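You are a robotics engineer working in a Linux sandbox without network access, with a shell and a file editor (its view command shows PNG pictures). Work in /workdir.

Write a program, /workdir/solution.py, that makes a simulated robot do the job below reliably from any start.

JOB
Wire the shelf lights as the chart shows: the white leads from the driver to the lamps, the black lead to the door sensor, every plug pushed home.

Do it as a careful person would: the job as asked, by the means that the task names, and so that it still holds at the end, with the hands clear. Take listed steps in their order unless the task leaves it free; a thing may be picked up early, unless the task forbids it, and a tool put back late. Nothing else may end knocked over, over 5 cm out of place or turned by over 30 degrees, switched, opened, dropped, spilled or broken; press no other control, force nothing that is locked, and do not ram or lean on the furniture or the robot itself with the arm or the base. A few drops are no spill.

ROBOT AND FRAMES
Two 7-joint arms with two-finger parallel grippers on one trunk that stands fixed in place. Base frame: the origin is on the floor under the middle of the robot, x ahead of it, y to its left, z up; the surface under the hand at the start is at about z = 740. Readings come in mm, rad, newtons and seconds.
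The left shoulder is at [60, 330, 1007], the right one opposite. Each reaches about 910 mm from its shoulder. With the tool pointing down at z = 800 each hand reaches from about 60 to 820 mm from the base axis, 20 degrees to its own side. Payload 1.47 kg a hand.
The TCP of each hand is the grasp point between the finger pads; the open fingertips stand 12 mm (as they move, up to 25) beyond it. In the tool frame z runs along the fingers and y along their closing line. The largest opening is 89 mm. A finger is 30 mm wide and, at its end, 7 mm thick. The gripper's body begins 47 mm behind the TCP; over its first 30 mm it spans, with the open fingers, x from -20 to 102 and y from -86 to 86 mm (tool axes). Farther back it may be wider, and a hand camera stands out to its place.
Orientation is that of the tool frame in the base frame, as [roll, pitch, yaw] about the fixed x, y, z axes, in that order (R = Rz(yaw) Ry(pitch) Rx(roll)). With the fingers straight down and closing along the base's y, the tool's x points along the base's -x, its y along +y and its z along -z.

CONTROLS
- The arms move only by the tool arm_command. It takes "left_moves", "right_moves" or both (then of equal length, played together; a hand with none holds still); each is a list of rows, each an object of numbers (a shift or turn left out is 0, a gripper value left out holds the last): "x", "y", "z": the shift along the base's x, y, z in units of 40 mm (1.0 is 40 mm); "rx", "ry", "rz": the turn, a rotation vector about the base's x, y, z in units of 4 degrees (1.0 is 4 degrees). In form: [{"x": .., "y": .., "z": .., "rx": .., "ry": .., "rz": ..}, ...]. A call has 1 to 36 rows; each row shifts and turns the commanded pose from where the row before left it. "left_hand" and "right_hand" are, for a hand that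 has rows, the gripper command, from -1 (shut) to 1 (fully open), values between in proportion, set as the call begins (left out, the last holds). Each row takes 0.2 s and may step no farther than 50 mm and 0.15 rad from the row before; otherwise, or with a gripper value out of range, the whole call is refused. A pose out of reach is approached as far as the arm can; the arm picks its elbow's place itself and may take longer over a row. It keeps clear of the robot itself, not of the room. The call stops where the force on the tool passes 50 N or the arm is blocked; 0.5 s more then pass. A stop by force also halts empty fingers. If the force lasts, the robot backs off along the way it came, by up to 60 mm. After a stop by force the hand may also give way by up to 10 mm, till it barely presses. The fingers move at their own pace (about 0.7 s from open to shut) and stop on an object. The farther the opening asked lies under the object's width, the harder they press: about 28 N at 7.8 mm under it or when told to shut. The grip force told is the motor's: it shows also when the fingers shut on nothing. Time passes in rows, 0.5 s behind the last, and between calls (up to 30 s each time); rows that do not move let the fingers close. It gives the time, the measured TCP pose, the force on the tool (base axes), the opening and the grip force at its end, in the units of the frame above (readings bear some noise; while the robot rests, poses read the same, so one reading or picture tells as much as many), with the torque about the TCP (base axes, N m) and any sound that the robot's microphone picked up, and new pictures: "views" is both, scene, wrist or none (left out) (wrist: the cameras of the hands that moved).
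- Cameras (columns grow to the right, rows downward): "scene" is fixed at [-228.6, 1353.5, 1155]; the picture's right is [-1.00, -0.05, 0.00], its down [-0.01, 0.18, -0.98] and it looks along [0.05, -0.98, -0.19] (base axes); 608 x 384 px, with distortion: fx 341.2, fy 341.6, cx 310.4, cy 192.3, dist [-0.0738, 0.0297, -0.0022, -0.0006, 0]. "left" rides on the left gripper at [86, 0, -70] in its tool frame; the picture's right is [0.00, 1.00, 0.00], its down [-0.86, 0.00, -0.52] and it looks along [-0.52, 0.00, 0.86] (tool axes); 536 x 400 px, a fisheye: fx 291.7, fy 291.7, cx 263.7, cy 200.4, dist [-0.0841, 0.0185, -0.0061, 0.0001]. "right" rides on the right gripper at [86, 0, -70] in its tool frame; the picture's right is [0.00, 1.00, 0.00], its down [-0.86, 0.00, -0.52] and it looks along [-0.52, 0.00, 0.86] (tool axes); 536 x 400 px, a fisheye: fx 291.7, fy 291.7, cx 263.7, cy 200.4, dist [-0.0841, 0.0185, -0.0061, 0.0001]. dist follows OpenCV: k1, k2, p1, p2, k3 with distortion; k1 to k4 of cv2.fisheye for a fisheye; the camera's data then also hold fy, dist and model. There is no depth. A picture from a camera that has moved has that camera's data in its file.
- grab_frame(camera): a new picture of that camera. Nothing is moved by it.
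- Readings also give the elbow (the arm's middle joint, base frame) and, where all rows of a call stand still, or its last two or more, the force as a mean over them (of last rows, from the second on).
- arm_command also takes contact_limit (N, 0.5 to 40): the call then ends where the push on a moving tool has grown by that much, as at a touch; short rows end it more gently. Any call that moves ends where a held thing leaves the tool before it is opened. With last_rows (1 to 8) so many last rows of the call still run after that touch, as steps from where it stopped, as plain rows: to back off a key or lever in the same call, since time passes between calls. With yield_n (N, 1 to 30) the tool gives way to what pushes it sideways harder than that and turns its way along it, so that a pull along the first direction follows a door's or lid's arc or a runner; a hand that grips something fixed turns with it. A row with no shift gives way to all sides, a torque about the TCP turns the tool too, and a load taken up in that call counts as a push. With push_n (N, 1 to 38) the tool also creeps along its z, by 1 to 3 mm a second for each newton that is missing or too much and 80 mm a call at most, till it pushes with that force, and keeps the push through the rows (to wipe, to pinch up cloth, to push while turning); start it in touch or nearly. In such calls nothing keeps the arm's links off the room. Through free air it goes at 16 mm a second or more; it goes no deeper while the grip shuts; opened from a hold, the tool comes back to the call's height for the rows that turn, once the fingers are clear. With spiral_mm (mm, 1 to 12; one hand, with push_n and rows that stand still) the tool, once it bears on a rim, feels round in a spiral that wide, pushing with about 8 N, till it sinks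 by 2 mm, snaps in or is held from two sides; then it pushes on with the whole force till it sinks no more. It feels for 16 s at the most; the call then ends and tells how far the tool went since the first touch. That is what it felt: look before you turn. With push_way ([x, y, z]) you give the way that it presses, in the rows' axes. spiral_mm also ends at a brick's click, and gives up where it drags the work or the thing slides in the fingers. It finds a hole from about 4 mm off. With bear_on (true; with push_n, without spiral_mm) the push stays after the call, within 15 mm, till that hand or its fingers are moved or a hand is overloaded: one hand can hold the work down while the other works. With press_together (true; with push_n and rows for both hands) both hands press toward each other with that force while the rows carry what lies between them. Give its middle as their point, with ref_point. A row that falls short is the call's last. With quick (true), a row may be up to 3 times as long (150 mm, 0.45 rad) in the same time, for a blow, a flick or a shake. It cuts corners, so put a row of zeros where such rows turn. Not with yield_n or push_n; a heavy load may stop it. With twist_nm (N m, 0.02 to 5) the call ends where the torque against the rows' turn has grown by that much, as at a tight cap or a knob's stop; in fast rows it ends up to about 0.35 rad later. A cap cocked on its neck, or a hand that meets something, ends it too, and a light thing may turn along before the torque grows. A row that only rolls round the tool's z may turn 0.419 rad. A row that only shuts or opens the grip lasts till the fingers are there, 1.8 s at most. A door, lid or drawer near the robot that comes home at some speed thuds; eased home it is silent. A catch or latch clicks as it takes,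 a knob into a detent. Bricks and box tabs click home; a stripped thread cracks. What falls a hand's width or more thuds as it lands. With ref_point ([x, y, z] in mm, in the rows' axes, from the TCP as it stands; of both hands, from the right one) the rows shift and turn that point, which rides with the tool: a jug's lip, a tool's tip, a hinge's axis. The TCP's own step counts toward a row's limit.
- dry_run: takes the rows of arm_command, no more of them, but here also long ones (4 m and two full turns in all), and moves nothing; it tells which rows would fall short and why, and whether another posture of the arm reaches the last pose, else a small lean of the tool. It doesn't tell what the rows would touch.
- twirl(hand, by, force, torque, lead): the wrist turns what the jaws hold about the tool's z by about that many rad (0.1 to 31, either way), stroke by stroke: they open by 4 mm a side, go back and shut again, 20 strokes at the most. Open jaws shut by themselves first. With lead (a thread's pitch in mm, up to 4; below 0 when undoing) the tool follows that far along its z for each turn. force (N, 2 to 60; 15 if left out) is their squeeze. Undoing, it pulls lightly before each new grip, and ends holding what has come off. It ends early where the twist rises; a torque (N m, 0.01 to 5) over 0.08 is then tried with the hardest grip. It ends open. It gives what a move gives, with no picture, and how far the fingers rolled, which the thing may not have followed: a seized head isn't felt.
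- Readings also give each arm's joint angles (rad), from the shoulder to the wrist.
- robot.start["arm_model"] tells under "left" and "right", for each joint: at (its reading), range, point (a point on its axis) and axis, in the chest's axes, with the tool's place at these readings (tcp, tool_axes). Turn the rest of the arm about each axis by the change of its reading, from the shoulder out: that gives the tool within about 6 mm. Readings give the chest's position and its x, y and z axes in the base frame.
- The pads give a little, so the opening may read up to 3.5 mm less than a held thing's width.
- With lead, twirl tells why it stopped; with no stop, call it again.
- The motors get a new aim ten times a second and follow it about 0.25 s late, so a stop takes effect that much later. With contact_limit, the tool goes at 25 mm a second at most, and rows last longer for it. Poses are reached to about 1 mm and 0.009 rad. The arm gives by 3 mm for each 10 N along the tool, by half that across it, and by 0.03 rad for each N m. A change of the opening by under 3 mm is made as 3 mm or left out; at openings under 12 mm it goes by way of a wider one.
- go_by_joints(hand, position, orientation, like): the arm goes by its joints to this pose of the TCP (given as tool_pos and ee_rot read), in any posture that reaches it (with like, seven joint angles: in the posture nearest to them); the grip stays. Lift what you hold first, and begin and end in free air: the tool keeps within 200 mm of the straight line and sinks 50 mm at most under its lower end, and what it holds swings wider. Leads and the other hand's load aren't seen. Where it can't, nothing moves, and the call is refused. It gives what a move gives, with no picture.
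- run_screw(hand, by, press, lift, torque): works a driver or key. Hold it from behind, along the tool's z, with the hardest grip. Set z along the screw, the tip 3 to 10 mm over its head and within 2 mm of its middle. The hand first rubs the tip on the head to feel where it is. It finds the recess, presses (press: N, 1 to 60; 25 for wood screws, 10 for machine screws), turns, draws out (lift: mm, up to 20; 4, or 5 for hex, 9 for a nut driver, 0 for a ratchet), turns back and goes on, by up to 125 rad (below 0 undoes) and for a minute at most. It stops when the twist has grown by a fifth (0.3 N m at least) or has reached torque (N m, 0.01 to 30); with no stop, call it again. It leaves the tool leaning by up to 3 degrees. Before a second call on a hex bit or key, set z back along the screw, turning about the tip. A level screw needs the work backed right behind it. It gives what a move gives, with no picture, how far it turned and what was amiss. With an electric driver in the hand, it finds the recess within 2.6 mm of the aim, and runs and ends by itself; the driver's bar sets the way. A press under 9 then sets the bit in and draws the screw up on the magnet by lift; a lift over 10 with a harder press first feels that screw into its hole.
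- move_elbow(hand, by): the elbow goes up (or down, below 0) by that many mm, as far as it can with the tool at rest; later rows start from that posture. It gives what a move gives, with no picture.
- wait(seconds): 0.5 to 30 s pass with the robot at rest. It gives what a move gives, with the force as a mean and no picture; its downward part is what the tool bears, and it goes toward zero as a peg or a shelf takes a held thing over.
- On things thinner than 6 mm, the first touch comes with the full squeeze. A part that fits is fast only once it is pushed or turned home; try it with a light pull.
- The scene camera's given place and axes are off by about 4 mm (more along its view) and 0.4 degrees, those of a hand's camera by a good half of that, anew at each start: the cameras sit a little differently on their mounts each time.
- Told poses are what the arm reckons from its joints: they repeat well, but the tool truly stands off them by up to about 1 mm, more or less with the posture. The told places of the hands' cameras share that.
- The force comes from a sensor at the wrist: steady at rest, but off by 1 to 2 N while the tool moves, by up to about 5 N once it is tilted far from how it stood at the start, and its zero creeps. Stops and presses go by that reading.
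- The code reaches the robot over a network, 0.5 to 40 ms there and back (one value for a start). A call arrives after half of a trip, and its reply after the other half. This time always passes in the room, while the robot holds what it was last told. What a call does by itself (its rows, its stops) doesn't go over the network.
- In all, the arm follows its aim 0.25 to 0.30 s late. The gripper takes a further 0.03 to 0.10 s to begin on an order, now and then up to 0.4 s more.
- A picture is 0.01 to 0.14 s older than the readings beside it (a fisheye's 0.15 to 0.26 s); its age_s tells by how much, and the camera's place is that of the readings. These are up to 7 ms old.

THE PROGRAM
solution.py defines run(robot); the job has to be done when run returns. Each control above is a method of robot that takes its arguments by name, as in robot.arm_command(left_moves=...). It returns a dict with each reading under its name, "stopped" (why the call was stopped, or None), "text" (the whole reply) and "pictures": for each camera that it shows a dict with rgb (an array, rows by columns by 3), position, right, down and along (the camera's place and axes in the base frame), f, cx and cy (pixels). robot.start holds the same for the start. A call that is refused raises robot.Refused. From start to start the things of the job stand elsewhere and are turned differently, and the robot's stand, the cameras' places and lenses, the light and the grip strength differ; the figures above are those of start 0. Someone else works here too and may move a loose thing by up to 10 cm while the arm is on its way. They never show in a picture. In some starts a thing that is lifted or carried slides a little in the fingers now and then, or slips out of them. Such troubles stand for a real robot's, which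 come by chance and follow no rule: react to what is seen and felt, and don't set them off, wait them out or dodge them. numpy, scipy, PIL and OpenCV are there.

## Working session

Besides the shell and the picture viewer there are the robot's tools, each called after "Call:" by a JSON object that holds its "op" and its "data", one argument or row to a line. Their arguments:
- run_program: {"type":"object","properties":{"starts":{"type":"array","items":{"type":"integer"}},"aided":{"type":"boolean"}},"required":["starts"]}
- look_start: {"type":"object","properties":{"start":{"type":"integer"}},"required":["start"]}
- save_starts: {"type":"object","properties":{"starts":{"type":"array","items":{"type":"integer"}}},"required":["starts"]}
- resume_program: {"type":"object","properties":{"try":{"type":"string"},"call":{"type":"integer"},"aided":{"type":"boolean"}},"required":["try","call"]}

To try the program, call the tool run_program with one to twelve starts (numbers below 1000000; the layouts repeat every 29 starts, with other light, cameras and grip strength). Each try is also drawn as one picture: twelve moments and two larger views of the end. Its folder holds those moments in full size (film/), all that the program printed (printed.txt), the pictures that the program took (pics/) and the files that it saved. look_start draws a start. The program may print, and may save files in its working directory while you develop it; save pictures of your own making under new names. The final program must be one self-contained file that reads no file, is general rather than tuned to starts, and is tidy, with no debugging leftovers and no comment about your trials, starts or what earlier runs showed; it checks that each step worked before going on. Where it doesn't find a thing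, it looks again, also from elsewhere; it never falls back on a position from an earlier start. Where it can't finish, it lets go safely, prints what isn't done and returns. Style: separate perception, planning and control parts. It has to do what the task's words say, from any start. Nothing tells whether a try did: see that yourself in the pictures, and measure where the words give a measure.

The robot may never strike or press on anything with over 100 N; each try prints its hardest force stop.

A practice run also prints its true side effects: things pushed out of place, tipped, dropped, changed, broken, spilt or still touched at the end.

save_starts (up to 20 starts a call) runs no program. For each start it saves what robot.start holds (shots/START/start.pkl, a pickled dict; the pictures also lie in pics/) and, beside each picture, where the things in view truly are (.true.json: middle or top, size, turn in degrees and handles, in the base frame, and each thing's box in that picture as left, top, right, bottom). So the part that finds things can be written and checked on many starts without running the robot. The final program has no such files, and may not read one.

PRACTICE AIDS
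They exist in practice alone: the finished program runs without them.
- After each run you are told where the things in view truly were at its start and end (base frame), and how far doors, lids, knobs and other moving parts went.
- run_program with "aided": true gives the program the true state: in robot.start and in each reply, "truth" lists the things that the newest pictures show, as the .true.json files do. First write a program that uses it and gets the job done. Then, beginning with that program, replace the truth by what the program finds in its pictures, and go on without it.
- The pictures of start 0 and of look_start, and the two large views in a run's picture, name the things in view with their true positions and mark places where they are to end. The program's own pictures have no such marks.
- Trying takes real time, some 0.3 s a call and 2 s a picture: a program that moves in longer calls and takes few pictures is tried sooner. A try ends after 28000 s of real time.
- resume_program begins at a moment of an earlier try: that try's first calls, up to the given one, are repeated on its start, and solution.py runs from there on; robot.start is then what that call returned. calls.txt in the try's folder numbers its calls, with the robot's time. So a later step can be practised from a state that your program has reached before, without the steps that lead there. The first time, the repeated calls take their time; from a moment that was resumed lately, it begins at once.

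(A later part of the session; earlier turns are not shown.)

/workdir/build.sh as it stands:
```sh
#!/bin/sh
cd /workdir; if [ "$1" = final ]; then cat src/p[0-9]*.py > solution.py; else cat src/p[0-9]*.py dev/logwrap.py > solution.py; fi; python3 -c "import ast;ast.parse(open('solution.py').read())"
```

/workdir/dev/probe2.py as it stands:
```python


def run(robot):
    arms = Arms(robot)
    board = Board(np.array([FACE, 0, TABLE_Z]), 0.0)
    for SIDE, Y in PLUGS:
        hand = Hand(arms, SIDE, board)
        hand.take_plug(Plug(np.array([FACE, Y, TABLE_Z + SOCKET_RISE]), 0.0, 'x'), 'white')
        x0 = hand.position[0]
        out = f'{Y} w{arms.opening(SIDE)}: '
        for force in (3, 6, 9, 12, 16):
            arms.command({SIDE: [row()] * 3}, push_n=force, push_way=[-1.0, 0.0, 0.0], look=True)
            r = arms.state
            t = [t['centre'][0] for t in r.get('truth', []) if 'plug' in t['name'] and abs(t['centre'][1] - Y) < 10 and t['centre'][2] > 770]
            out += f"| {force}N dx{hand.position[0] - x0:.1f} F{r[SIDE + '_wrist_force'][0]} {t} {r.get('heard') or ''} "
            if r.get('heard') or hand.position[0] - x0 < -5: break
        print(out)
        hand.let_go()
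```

Call:
{"op": "run_program", "data": {
  "starts": [2054,2055,2056,2057,2058,58000,58003,58004,58008,58009,58012,58021]
}}

```text
start 2054: the program ran to its end; ended at 281 s after 128 calls; force stops 0; side effects: none; picture: runs/046_start2054/film.png
truly, at the start (base frame, mm): white lead middle [342.0, -177.0, 743.0]; white lead plug middle [466.0, -125.0, 746.0], turned -94.0 degrees; white lead plug middle [459.0, -245.0, 746.0], turned -94.0 degrees; white lead middle [309.0, 195.0, 743.0]; white lead plug middle [444.0, 198.0, 746.0], turned -115.0 degrees; white lead plug middle [394.0, 89.0, 746.0], turned -115.0 degrees; white lead middle [327.0, 24.0, 743.0]; white lead plug middle [462.0, 32.0, 746.0], turned -113.0 degrees; white lead plug middle [415.0, -78.0, 746.0], turned -113.0 degrees; black lead middle [314.0, -341.0, 743.0]; black lead plug middle [450.0, -334.0, 746.0], turned -113.0 degrees; black lead plug middle [403.0, -444.0, 746.0], turned -113.0 degrees; wiring chart middle [766.0, -120.0, 873.0], turned -89.0 degrees
truly, at the end (base frame, mm): white lead middle [433.0, -155.0, 760.0]; white lead plug middle [536.0, -25.0, 783.0], turned -90.0 degrees; white lead plug middle [536.0, -290.0, 783.0], turned -90.0 degrees; white lead middle [436.0, 68.0, 765.0]; white lead plug middle [536.0, 210.0, 783.0], turned -90.0 degrees; white lead plug middle [536.0, -75.0, 783.0], turned -90.0 degrees; white lead middle [425.0, -20.0, 759.0]; white lead plug middle [536.0, 90.0, 783.0], turned -90.0 degrees; white lead plug middle [536.0, -125.0, 783.0], turned -90.0 degrees; black lead middle [428.0, -291.0, 760.0]; black lead plug middle [538.0, -175.0, 783.0], turned -90.0 degrees; black lead plug middle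 [538.0, -410.0, 783.0], turned -90.0 degrees; wiring chart middle [766.0, -120.0, 873.0], turned -89.0 degrees
All leads are wired as the chart shows, and every plug is home.

start 2055: the program ran to its end; ended at 306 s after 138 calls; force stops 0; side effects: none; picture: runs/046_start2055/film.png
truly, at the start (base frame, mm): white lead middle [278.0, -98.0, 743.0]; white lead plug middle [411.0, -82.0, 746.0], turned -109.0 degrees; white lead plug middle [372.0, -195.0, 746.0], turned -109.0 degrees; white lead middle [292.0, 231.0, 743.0]; white lead plug middle [417.0, 282.0, 746.0], turned -94.0 degrees; white lead plug middle [408.0, 163.0, 746.0], turned -94.0 degrees; white lead middle [292.0, 94.0, 743.0]; white lead plug middle [427.0, 105.0, 746.0], turned -111.0 degrees; white lead plug middle [383.0, -7.0, 746.0], turned -111.0 degrees; black lead middle [239.0, -281.0, 742.0]; black lead plug middle [374.0, -300.0, 746.0], turned -124.0 degrees; black lead plug middle [308.0, -399.0, 746.0], turned -124.0 degrees; wiring chart middle [726.0, -22.0, 873.0], turned -88.0 degrees
truly, at the end (base frame, mm): white lead middle [383.0, -106.0, 760.0]; white lead plug middle [486.0, 25.0, 783.0], turned -90.0 degrees; white lead plug middle [486.0, -240.0, 783.0], turned -90.0 degrees; white lead middle [386.0, 118.0, 764.0]; white lead plug middle [486.0, 260.0, 783.0], turned -90.0 degrees; white lead plug middle [486.0, -25.0, 783.0], turned -90.0 degrees; white lead middle [375.0, 32.0, 760.0]; white lead plug middle [486.0, 140.0, 783.0], turned -90.0 degrees; white lead plug middle [486.0, -75.0, 783.0], turned -90.0 degrees; black lead middle [378.0, -243.0, 760.0]; black lead plug middle [488.0, -125.0, 783.0], turned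 -90.0 degrees; black lead plug middle [488.0, -360.0, 783.0], turned -90.0 degrees; wiring chart middle [726.0, -22.0, 873.0], turned -88.0 degrees
All leads are wired as the chart shows, and every plug is home.

start 2056: the program ran to its end; ended at 280 s after 129 calls; force stops 0; side effects: none; picture: runs/046_start2056/film.png
truly, at the start (base frame, mm): white lead middle [298.0, -194.0, 743.0]; white lead plug middle [391.0, -98.0, 746.0], turned -62.0 degrees; white lead plug middle [430.0, -202.0, 746.0], turned -74.0 degrees; white lead middle [324.0, 248.0, 743.0]; white lead plug middle [454.0, 284.0, 746.0], turned -101.0 degrees; white lead plug middle [431.0, 166.0, 746.0], turned -101.0 degrees; white lead middle [381.0, 2.0, 743.0]; white lead plug middle [504.0, 56.0, 746.0], turned -92.0 degrees; white lead plug middle [499.0, -64.0, 746.0], turned -92.0 degrees; black lead middle [336.0, -308.0, 743.0]; black lead plug middle [472.0, -326.0, 746.0], turned -123.0 degrees; black lead plug middle [405.0, -426.0, 746.0], turned -123.0 degrees
truly, at the end (base frame, mm): white lead middle [433.0, -108.0, 761.0]; white lead plug middle [536.0, 25.0, 783.0], turned -90.0 degrees; white lead plug middle [536.0, -240.0, 783.0], turned -90.0 degrees; white lead middle [437.0, 119.0, 762.0]; white lead plug middle [536.0, 260.0, 783.0], turned -90.0 degrees; white lead plug middle [536.0, -25.0, 783.0], turned -90.0 degrees; white lead middle [425.0, 31.0, 758.0]; white lead plug middle [536.0, 140.0, 783.0], turned -90.0 degrees; white lead plug middle [536.0, -75.0, 783.0], turned -90.0 degrees; black lead middle [428.0, -241.0, 760.0]; black lead plug middle [538.0, -125.0, 783.0], turned -90.0 degrees; black lead plug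 middle [538.0, -360.0, 783.0], turned -90.0 degrees
All leads are wired as the chart shows, and every plug is home.

start 2057: the program ran to its end; ended at 352 s after 157 calls; force stops 0; side effects: none; picture: runs/046_start2057/film.png
truly, at the start (base frame, mm): white lead middle [262.0, -115.0, 743.0]; white lead plug middle [393.0, -84.0, 746.0], turned -103.0 degrees; white lead plug middle [365.0, -201.0, 746.0], turned -103.0 degrees; white lead middle [282.0, 219.0, 743.0]; white lead plug middle [405.0, 273.0, 746.0], turned -93.0 degrees; white lead plug middle [399.0, 154.0, 746.0], turned -93.0 degrees; white lead middle [328.0, 7.0, 743.0]; white lead plug middle [446.0, 72.0, 746.0], turned -88.0 degrees; white lead plug middle [451.0, -48.0, 746.0], turned -88.0 degrees; black lead middle [245.0, -245.0, 742.0]; black lead plug middle [382.0, -248.0, 746.0], turned -117.0 degrees; black lead plug middle [328.0, -355.0, 746.0], turned -117.0 degrees; wiring chart middle [741.0, 21.0, 873.0], turned -98.0 degrees
truly, at the end (base frame, mm): white lead middle [383.0, -106.0, 760.0]; white lead plug middle [486.0, 25.0, 783.0], turned -90.0 degrees; white lead plug middle [486.0, -240.0, 783.0], turned -90.0 degrees; white lead middle [386.0, 117.0, 763.0]; white lead plug middle [485.0, 260.0, 782.0], turned -89.0 degrees; white lead plug middle [486.0, -25.0, 783.0], turned -90.0 degrees; white lead middle [375.0, 30.0, 758.0]; white lead plug middle [486.0, 140.0, 783.0], turned -90.0 degrees; white lead plug middle [486.0, -75.0, 783.0], turned -90.0 degrees; black lead middle [378.0, -241.0, 760.0]; black lead plug middle [488.0, -125.0, 783.0], turned -90.0 degrees; black lead plug middle [488.0, -360.0, 783.0],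 turned -90.0 degrees; wiring chart middle [741.0, 21.0, 873.0], turned -98.0 degrees
All leads are wired as the chart shows, and every plug is home.

start 2058: the program ran to its end; ended at 288 s after 128 calls; force stops 0; side effects: none; picture: runs/046_start2058/film.png
truly, at the start (base frame, mm): white lead middle [389.0, -327.0, 743.0]; white lead plug middle [490.0, -226.0, 746.0], turned -67.0 degrees; white lead plug middle [517.0, -352.0, 746.0], turned -71.0 degrees; white lead middle [354.0, 196.0, 743.0]; white lead plug middle [487.0, 176.0, 746.0], turned -125.0 degrees; white lead plug middle [418.0, 77.0, 746.0], turned -125.0 degrees; white lead middle [379.0, -94.0, 743.0]; white lead plug middle [497.0, -28.0, 746.0], turned -87.0 degrees; white lead plug middle [503.0, -148.0, 746.0], turned -87.0 degrees; black lead middle [394.0, -461.0, 743.0]; black lead plug middle [519.0, -417.0, 746.0], turned -95.0 degrees; black lead plug middle [514.0, -528.0, 746.0], turned -95.0 degrees
truly, at the end (base frame, mm): white lead middle [483.0, -205.0, 760.0]; white lead plug middle [586.0, -75.0, 783.0], turned -90.0 degrees; white lead plug middle [586.0, -340.0, 783.0], turned -90.0 degrees; white lead middle [486.0, 18.0, 765.0]; white lead plug middle [586.0, 160.0, 783.0], turned -90.0 degrees; white lead plug middle [586.0, -125.0, 783.0], turned -90.0 degrees; white lead middle [475.0, -69.0, 759.0]; white lead plug middle [586.0, 40.0, 783.0], turned -90.0 degrees; white lead plug middle [586.0, -175.0, 783.0], turned -90.0 degrees; black lead middle [478.0, -341.0, 760.0]; black lead plug middle [588.0, -225.0, 783.0], turned -90.0 degrees; black lead plug middle [588.0, -460.0, 783.0], turned -90.0 degrees; wiring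 chart middle [850.0, -59.0, 873.0], turned -92.0 degrees
All leads are wired as the chart shows, and every plug is home.

start 58000: the program ran to its end; ended at 291 s after 130 calls; force stops 0; side effects: none; picture: runs/046_start58000/film.png
truly, at the start (base frame, mm): white lead middle [286.0, -217.0, 743.0]; white lead plug middle [407.0, -161.0, 746.0], turned -90.0 degrees; white lead plug middle [407.0, -281.0, 746.0], turned -92.0 degrees; white lead middle [261.0, 168.0, 743.0]; white lead plug middle [348.0, 271.0, 746.0], turned -66.0 degrees; white lead plug middle [396.0, 161.0, 746.0], turned -66.0 degrees; white lead middle [306.0, -31.0, 743.0]; white lead plug middle [436.0, 5.0, 746.0], turned -101.0 degrees; white lead plug middle [413.0, -113.0, 746.0], turned -101.0 degrees; black lead middle [270.0, -352.0, 743.0]; black lead plug middle [408.0, -347.0, 746.0], turned -114.0 degrees; black lead plug middle [357.0, -456.0, 746.0], turned -115.0 degrees; wiring chart middle [744.0, -21.0, 873.0], turned -90.0 degrees
truly, at the end (base frame, mm): white lead middle [383.0, -156.0, 760.0]; white lead plug middle [486.0, -25.0, 783.0], turned -90.0 degrees; white lead plug middle [486.0, -290.0, 783.0], turned -90.0 degrees; white lead middle [386.0, 68.0, 765.0]; white lead plug middle [486.0, 210.0, 783.0], turned -90.0 degrees; white lead plug middle [486.0, -75.0, 783.0], turned -90.0 degrees; white lead middle [375.0, -17.0, 758.0]; white lead plug middle [486.0, 90.0, 783.0], turned -90.0 degrees; white lead plug middle [486.0, -125.0, 783.0], turned -90.0 degrees; black lead middle [378.0, -293.0, 760.0]; black lead plug middle [488.0, -175.0, 783.0], turned -90.0 degrees; black lead plug middle [488.0, -410.0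, 783.0], turned -90.0 degrees; wiring chart middle [744.0, -21.0, 873.0], turned -90.0 degrees
All leads are wired as the chart shows, and every plug is home.

start 58003: the program ran to its end; ended at 353 s after 156 calls; force stops 0; side effects: none; picture: runs/046_start58003/film.png
truly, at the start (base frame, mm): white lead middle [326.0, -20.0, 743.0]; white lead plug middle [442.0, 49.0, 746.0], turned -86.0 degrees; white lead plug middle [451.0, -71.0, 746.0], turned -86.0 degrees; white lead middle [280.0, 331.0, 743.0]; white lead plug middle [396.0, 399.0, 746.0], turned -86.0 degrees; white lead plug middle [404.0, 279.0, 746.0], turned -86.0 degrees; white lead middle [294.0, 109.0, 743.0]; white lead plug middle [377.0, 215.0, 746.0], turned -64.0 degrees; white lead plug middle [429.0, 107.0, 746.0], turned -64.0 degrees; black lead middle [272.0, -234.0, 743.0]; black lead plug middle [405.0, -203.0, 746.0], turned -103.0 degrees; black lead plug middle [379.0, -320.0, 746.0], turned -103.0 degrees; wiring chart middle [717.0, -8.0, 873.0], turned -88.0 degrees
truly, at the end (base frame, mm): white lead middle [383.0, -6.0, 759.0]; white lead plug middle [486.0, 125.0, 783.0], turned -90.0 degrees; white lead plug middle [486.0, -140.0, 783.0], turned -90.0 degrees; white lead middle [388.0, 218.0, 760.0]; white lead plug middle [486.0, 360.0, 783.0], turned -90.0 degrees; white lead plug middle [486.0, 75.0, 783.0], turned -90.0 degrees; white lead middle [375.0, 134.0, 760.0]; white lead plug middle [486.0, 240.0, 783.0], turned -90.0 degrees; white lead plug middle [486.0, 25.0, 783.0], turned -90.0 degrees; black lead middle [377.0, -143.0, 760.0]; black lead plug middle [488.0, -25.0, 783.0], turned -90.0 degrees; black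 lead plug middle [488.0, -260.0, 783.0], turned -90.0 degrees; wiring chart middle [717.0, -8.0, 873.0], turned -88.0 degrees
All leads are wired as the chart shows, and every plug is home.

start 58004: the program ran to its end; ended at 324 s after 139 calls; force stops 0; side effects: none; picture: runs/046_start58004/film.png
truly, at the start (base frame, mm): white lead middle [329.0, -137.0, 743.0]; white lead plug middle [446.0, -70.0, 746.0], turned -86.0 degrees; white lead plug middle [453.0, -189.0, 746.0], turned -86.0 degrees; white lead middle [319.0, 274.0, 743.0]; white lead plug middle [428.0, 353.0, 746.0], turned -81.0 degrees; white lead plug middle [448.0, 235.0, 746.0], turned -81.0 degrees; white lead middle [281.0, 52.0, 743.0]; white lead plug middle [415.0, 54.0, 746.0], turned -116.0 degrees; white lead plug middle [363.0, -54.0, 746.0], turned -116.0 degrees; black lead middle [278.0, -317.0, 743.0]; black lead plug middle [390.0, -237.0, 746.0], turned -80.0 degrees; black lead plug middle [409.0, -356.0, 746.0], turned -80.0 degrees; wiring chart middle [714.0, 41.0, 873.0], turned -89.0 degrees
truly, at the end (base frame, mm): white lead middle [383.0, -106.0, 760.0]; white lead plug middle [486.0, 25.0, 783.0], turned -90.0 degrees; white lead plug middle [486.0, -240.0, 783.0], turned -90.0 degrees; white lead middle [386.0, 116.0, 765.0]; white lead plug middle [486.0, 260.0, 783.0], turned -90.0 degrees; white lead plug middle [486.0, -25.0, 783.0], turned -90.0 degrees; white lead middle [375.0, 33.0, 759.0]; white lead plug middle [486.0, 140.0, 783.0], turned -90.0 degrees; white lead plug middle [486.0, -75.0, 783.0], turned -90.0 degrees; black lead middle [378.0, -241.0, 760.0]; black lead plug middle [488.0, -125.0, 783.0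], turned -90.0 degrees; black lead plug middle [488.0, -360.0, 783.0], turned -90.0 degrees; wiring chart middle [714.0, 41.0, 873.0], turned -89.0 degrees
All leads are wired as the chart shows, and every plug is home.

start 58008: the program ran to its end; ended at 307 s after 138 calls; force stops 0; side effects: none; picture: runs/046_start58008/film.png
truly, at the start (base frame, mm): white lead middle [281.0, -103.0, 743.0]; white lead plug middle [401.0, -41.0, 746.0], turned -88.0 degrees; white lead plug middle [403.0, -160.0, 746.0], turned -89.0 degrees; white lead middle [368.0, 170.0, 743.0]; white lead plug middle [495.0, 216.0, 746.0], turned -97.0 degrees; white lead plug middle [481.0, 96.0, 746.0], turned -97.0 degrees; white lead middle [335.0, -54.0, 743.0]; white lead plug middle [433.0, 37.0, 746.0], turned -74.0 degrees; white lead plug middle [468.0, -77.0, 746.0], turned -74.0 degrees; black lead middle [327.0, -297.0, 743.0]; black lead plug middle [450.0, -239.0, 746.0], turned -91.0 degrees; black lead plug middle [449.0, -359.0, 746.0], turned -91.0 degrees; wiring chart middle [785.0, -63.0, 873.0], turned -92.0 degrees
truly, at the end (base frame, mm): white lead middle [432.0, -157.0, 763.0]; white lead plug middle [536.0, -25.0, 783.0], turned -90.0 degrees; white lead plug middle [536.0, -290.0, 783.0], turned -90.0 degrees; white lead middle [436.0, 66.0, 764.0]; white lead plug middle [536.0, 210.0, 783.0], turned -90.0 degrees; white lead plug middle [536.0, -75.0, 783.0], turned -90.0 degrees; white lead middle [425.0, -22.0, 759.0]; white lead plug middle [536.0, 90.0, 783.0], turned -90.0 degrees; white lead plug middle [536.0, -125.0, 783.0], turned -90.0 degrees; black lead middle [428.0, -291.0, 760.0]; black lead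 plug middle [538.0, -175.0, 783.0], turned -90.0 degrees; black lead plug middle [538.0, -410.0, 783.0], turned -90.0 degrees; wiring chart middle [785.0, -63.0, 873.0], turned -92.0 degrees
All leads are wired as the chart shows, and every plug is home.

start 58009: the program ran to its end; ended at 371 s after 158 calls; force stops 0; side effects: none; picture: runs/046_start58009/film.png
truly, at the start (base frame, mm): white lead middle [327.0, -109.0, 743.0]; white lead plug middle [447.0, -46.0, 746.0], turned -89.0 degrees; white lead plug middle [449.0, -166.0, 746.0], turned -89.0 degrees; white lead middle [321.0, 198.0, 743.0]; white lead plug middle [427.0, 280.0, 746.0], turned -79.0 degrees; white lead plug middle [450.0, 162.0, 746.0], turned -79.0 degrees; white lead middle [292.0, 23.0, 743.0]; white lead plug middle [389.0, 116.0, 746.0], turned -73.0 degrees; white lead plug middle [425.0, 1.0, 746.0], turned -73.0 degrees; black lead middle [244.0, -262.0, 742.0]; black lead plug middle [380.0, -258.0, 746.0], turned -114.0 degrees; black lead plug middle [331.0, -367.0, 746.0], turned -114.0 degrees; wiring chart middle [751.0, 56.0, 873.0], turned -97.0 degrees
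truly, at the end (base frame, mm): white lead middle [383.0, -106.0, 760.0]; white lead plug middle [486.0, 25.0, 783.0], turned -90.0 degrees; white lead plug middle [486.0, -240.0, 783.0], turned -90.0 degrees; white lead middle [386.0, 118.0, 764.0]; white lead plug middle [486.0, 260.0, 783.0], turned -90.0 degrees; white lead plug middle [486.0, -25.0, 783.0], turned -90.0 degrees; white lead middle [375.0, 28.0, 758.0]; white lead plug middle [486.0, 140.0, 783.0], turned -90.0 degrees; white lead plug middle [486.0, -75.0, 783.0], turned -90.0 degrees; black lead middle [378.0, -242.0, 760.0]; black lead plug middle [488.0, -125.0, 783.0], turned -90.0 degrees; black lead plug middle [488.0, -360.0, 783.0], turned -90.0 degrees; wiring chart middle [751.0, 56.0, 873.0], turned -97.0 degrees
All leads are wired as the chart shows, and every plug is home.

start 58012: the program ran to its end; ended at 307 s after 138 calls; force stops 0; side effects: none; picture: runs/046_start58012/film.png
truly, at the start (base frame, mm): white lead middle [309.0, -174.0, 743.0]; white lead plug middle [442.0, -158.0, 746.0], turned -110.0 degrees; white lead plug middle [402.0, -271.0, 746.0], turned -110.0 degrees; white lead middle [267.0, 14.0, 744.0]; white lead plug middle [375.0, 89.0, 746.0], turned -82.0 degrees; white lead plug middle [398.0, -33.0, 746.0], turned -87.0 degrees; white lead middle [324.0, 6.0, 743.0]; white lead plug middle [452.0, 36.0, 746.0], turned -102.0 degrees; white lead plug middle [429.0, -82.0, 746.0], turned -103.0 degrees; black lead middle [278.0, -470.0, 743.0]; black lead plug middle [407.0, -424.0, 746.0], turned -96.0 degrees; black lead plug middle [394.0, -543.0, 746.0], turned -96.0 degrees; wiring chart middle [761.0, -144.0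, 873.0], turned -87.0 degrees
truly, at the end (base frame, mm): white lead middle [383.0, -207.0, 760.0]; white lead plug middle [486.0, -75.0, 783.0], turned -90.0 degrees; white lead plug middle [486.0, -340.0, 783.0], turned -90.0 degrees; white lead middle [387.0, 18.0, 764.0]; white lead plug middle [486.0, 160.0, 783.0], turned -90.0 degrees; white lead plug middle [486.0, -125.0, 783.0], turned -90.0 degrees; white lead middle [375.0, -69.0, 760.0]; white lead plug middle [486.0, 40.0, 783.0], turned -90.0 degrees; white lead plug middle [486.0, -175.0, 783.0], turned -90.0 degrees; black lead middle [378.0, -341.0, 760.0]; black lead plug middle [488.0, -225.0, 783.0], turned -90.0 degrees; black lead plug middle [488.0, -460.0, 783.0], turned -90.0 degrees
All leads are wired as the chart shows, and every plug is home.

start 58021: the program ran to its end; ended at 287 s after 128 calls; force stops 0; side effects: none; picture: runs/046_start58021/film.png
truly, at the start (base frame, mm): white lead middle [345.0, -60.0, 743.0]; white lead plug middle [478.0, -40.0, 746.0], turned -108.0 degrees; white lead plug middle [441.0, -154.0, 746.0], turned -108.0 degrees; white lead middle [302.0, 285.0, 743.0]; white lead plug middle [437.0, 312.0, 746.0], turned -106.0 degrees; white lead plug middle [392.0, 178.0, 746.0], turned -113.0 degrees; white lead middle [348.0, 181.0, 743.0]; white lead plug middle [480.0, 177.0, 746.0], turned -115.0 degrees; white lead plug middle [441.0, 106.0, 746.0], turned -96.0 degrees; black lead middle [330.0, -314.0, 743.0]; black lead plug middle [462.0, -277.0, 746.0], turned -100.0 degrees; black lead plug middle [441.0, -395.0, 746.0], turned -100.0 degrees; wiring chart middle [806.0, -129.0, 873.0], turned -95.0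 degrees
truly, at the end (base frame, mm): white lead middle [433.0, -58.0, 759.0]; white lead plug middle [536.0, 75.0, 783.0], turned -90.0 degrees; white lead plug middle [536.0, -190.0, 783.0], turned -90.0 degrees; white lead middle [438.0, 166.0, 760.0]; white lead plug middle [536.0, 310.0, 783.0], turned -90.0 degrees; white lead plug middle [536.0, 25.0, 783.0], turned -90.0 degrees; white lead middle [425.0, 83.0, 760.0]; white lead plug middle [536.0, 190.0, 783.0], turned -90.0 degrees; white lead plug middle [536.0, -25.0, 783.0], turned -90.0 degrees; black lead middle [428.0, -191.0, 760.0]; black lead plug middle [538.0, -75.0, 783.0], turned -90.0 degrees; black lead plug middle [538.0, -310.0, 783.0], turned -90.0 degrees
All leads are wired as the chart shows, and every plug is home.
```

```bash
cd /workdir && cmp solution.py dev/final_036.py && cmp solution.py runs/046_start2057/solution.py && echo "solution is the tested build" && cat runs/036_*/printed.txt runs/045_*/printed.txt runs/046_*/printed.txt | sed 's/home\./home.\n/g' | grep -v '^$' | sort | uniq -c && python3 - <<'E'
import cv2, numpy as np, glob
tiles=[]
for r in ('046_start2057','046_start58012','045_start2040'):
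    ps=sorted(glob.glob(f'runs/{r}/pics/*_left.png'))
    a=cv2.imread(f'runs/{r}/pics/001_left.png'); b=cv2.imread(ps[-1])
    tiles.append(np.vstack([a,b]))
cv2.imwrite('dev/final_check.png',np.hstack(tiles))
E
```

```text
solution is the tested build
     36 All leads are wired as the chart shows, and every plug is home.
```

View /workdir/dev/final_check.png

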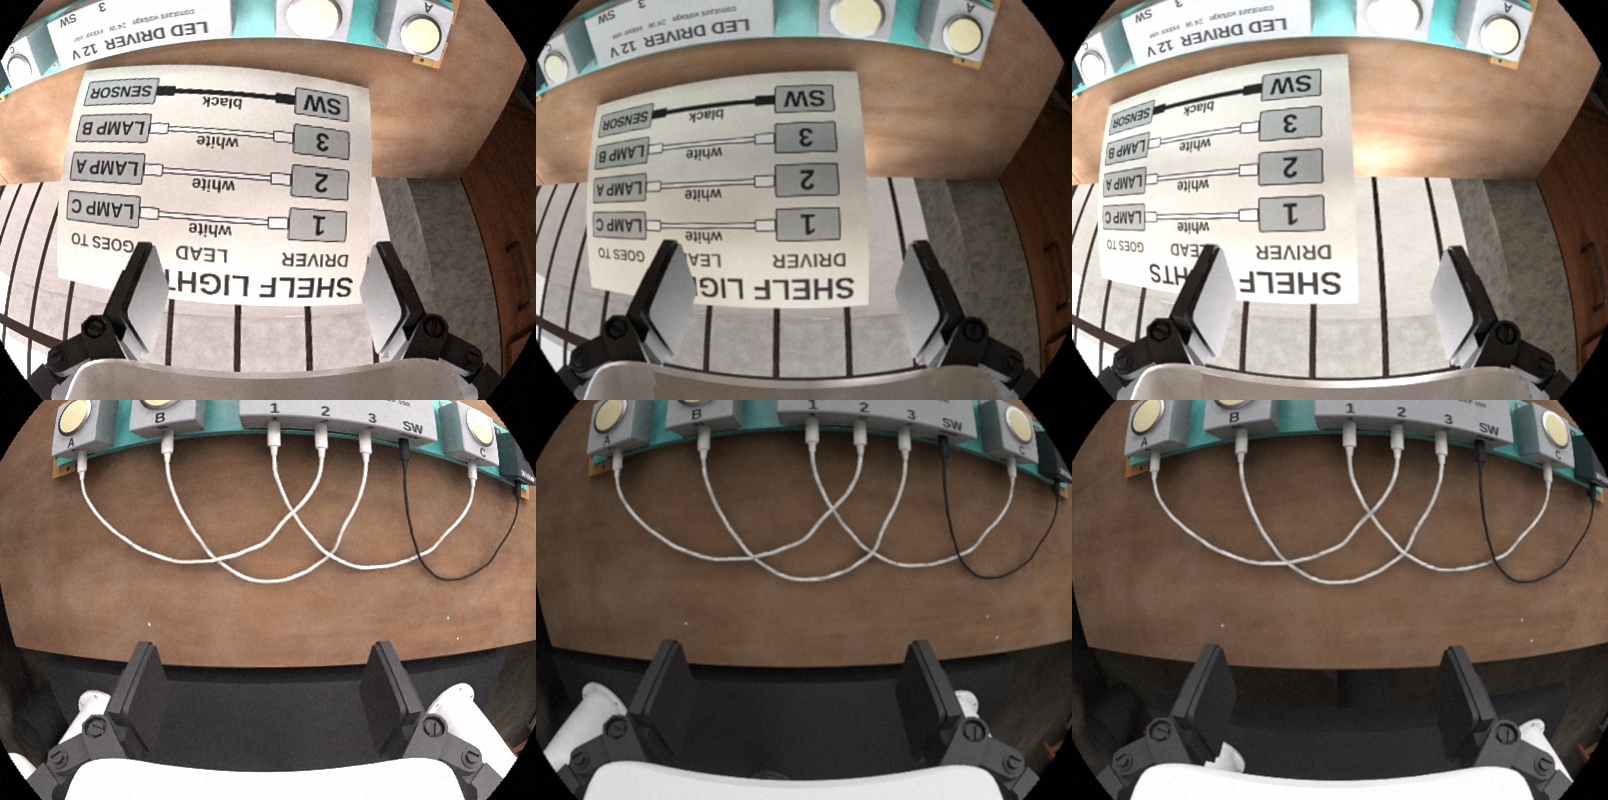

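```bash
cd /workdir && cat src/p[0-9]*.py dev/probe2.py > solution.py; cat >> solution.py <<'E'
FACE = 500.0
PLUGS = [('left', 260), ('left', 140)]
E
```

```text
(no output)
```

Call:
{"op": "resume_program", "data": {
  "try": "046_start2057",
  "call": 157,
  "aided": true
}}

```text
start 2057: the program ran to its end; ended at 384 s after 20 calls; force stops 0; side effects: none; picture: runs/047_start2057/film.png
truly, at the start (base frame, mm): white lead middle [262.0, -115.0, 743.0]; white lead plug middle [393.0, -84.0, 746.0], turned -103.0 degrees; white lead plug middle [365.0, -201.0, 746.0], turned -103.0 degrees; white lead middle [282.0, 219.0, 743.0]; white lead plug middle [405.0, 273.0, 746.0], turned -93.0 degrees; white lead plug middle [399.0, 154.0, 746.0], turned -93.0 degrees; white lead middle [328.0, 7.0, 743.0]; white lead plug middle [446.0, 72.0, 746.0], turned -88.0 degrees; white lead plug middle [451.0, -48.0, 746.0], turned -88.0 degrees; black lead middle [245.0, -245.0, 742.0]; black lead plug middle [382.0, -248.0, 746.0], turned -117.0 degrees; black lead plug middle [328.0, -355.0, 746.0], turned -117.0 degrees; wiring chart middle [741.0, 21.0, 873.0], turned -98.0 degrees
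truly, at the end (base frame, mm): white lead middle [383.0, -106.0, 760.0]; white lead plug middle [486.0, 25.0, 783.0], turned -90.0 degrees; white lead plug middle [486.0, -240.0, 783.0], turned -90.0 degrees; white lead middle [379.0, 93.0, 753.0]; white lead plug middle [476.0, 252.0, 747.0], turned -48.0 degrees; white lead plug middle [486.0, -25.0, 783.0], turned -90.0 degrees; white lead middle [370.0, 28.0, 750.0]; white lead plug middle [477.0, 141.0, 756.0], turned -77.0 degrees; white lead plug middle [486.0, -75.0, 783.0], turned -90.0 degrees; black lead middle [378.0, -241.0, 760.0]; black lead plug middle [488.0, -125.0, 783.0], turned -90.0 degrees; black lead plug middle [488.0, -360.0, 783.0], turned -90.0 degrees; wiring chart middle [741.0, 21.0, 873.0], turned -98.0 degrees
260 w12.7: | 3N dx-0.1 F5.5 [485.0]  | 6N dx-0.1 F5.6 [485.0]  | 9N dx-0.5 F9.5 [485.0]  | 12N dx-2.1 F9.4 [483.0]  | 16N dx-12.5 F0.5 [473.0] pop 
140 w12.7: | 3N dx-0.1 F5.3 [486.0]  | 6N dx-0.1 F7.8 [486.0]  | 9N dx-0.4 F9.4 [485.0]  | 12N dx-2.3 F9.6 [483.0]  | 16N dx-13.2 F0.6 [473.0] pop
```

```bash
cd /workdir && ./build.sh final && cmp solution.py dev/final_036.py && cmp solution.py runs/046_start2057/solution.py && echo "restored: solution is the tested build" && tail -12 solution.py && grep -nE "open\(|pickle|truth|imwrite|import os" solution.py
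```

```text
restored: solution is the tested build


def run(robot):
    arms = Arms(robot)
    job = Job(arms)
    try:
        job.work()
    except Exception as error:
        arms.get_clear()
        print(f"Stopped: {error}. Not done or not checked: {', '.join(job.undone()) or 'the last look'}.")
    else:
        print("All leads are wired as the chart shows, and every plug is home.")
```

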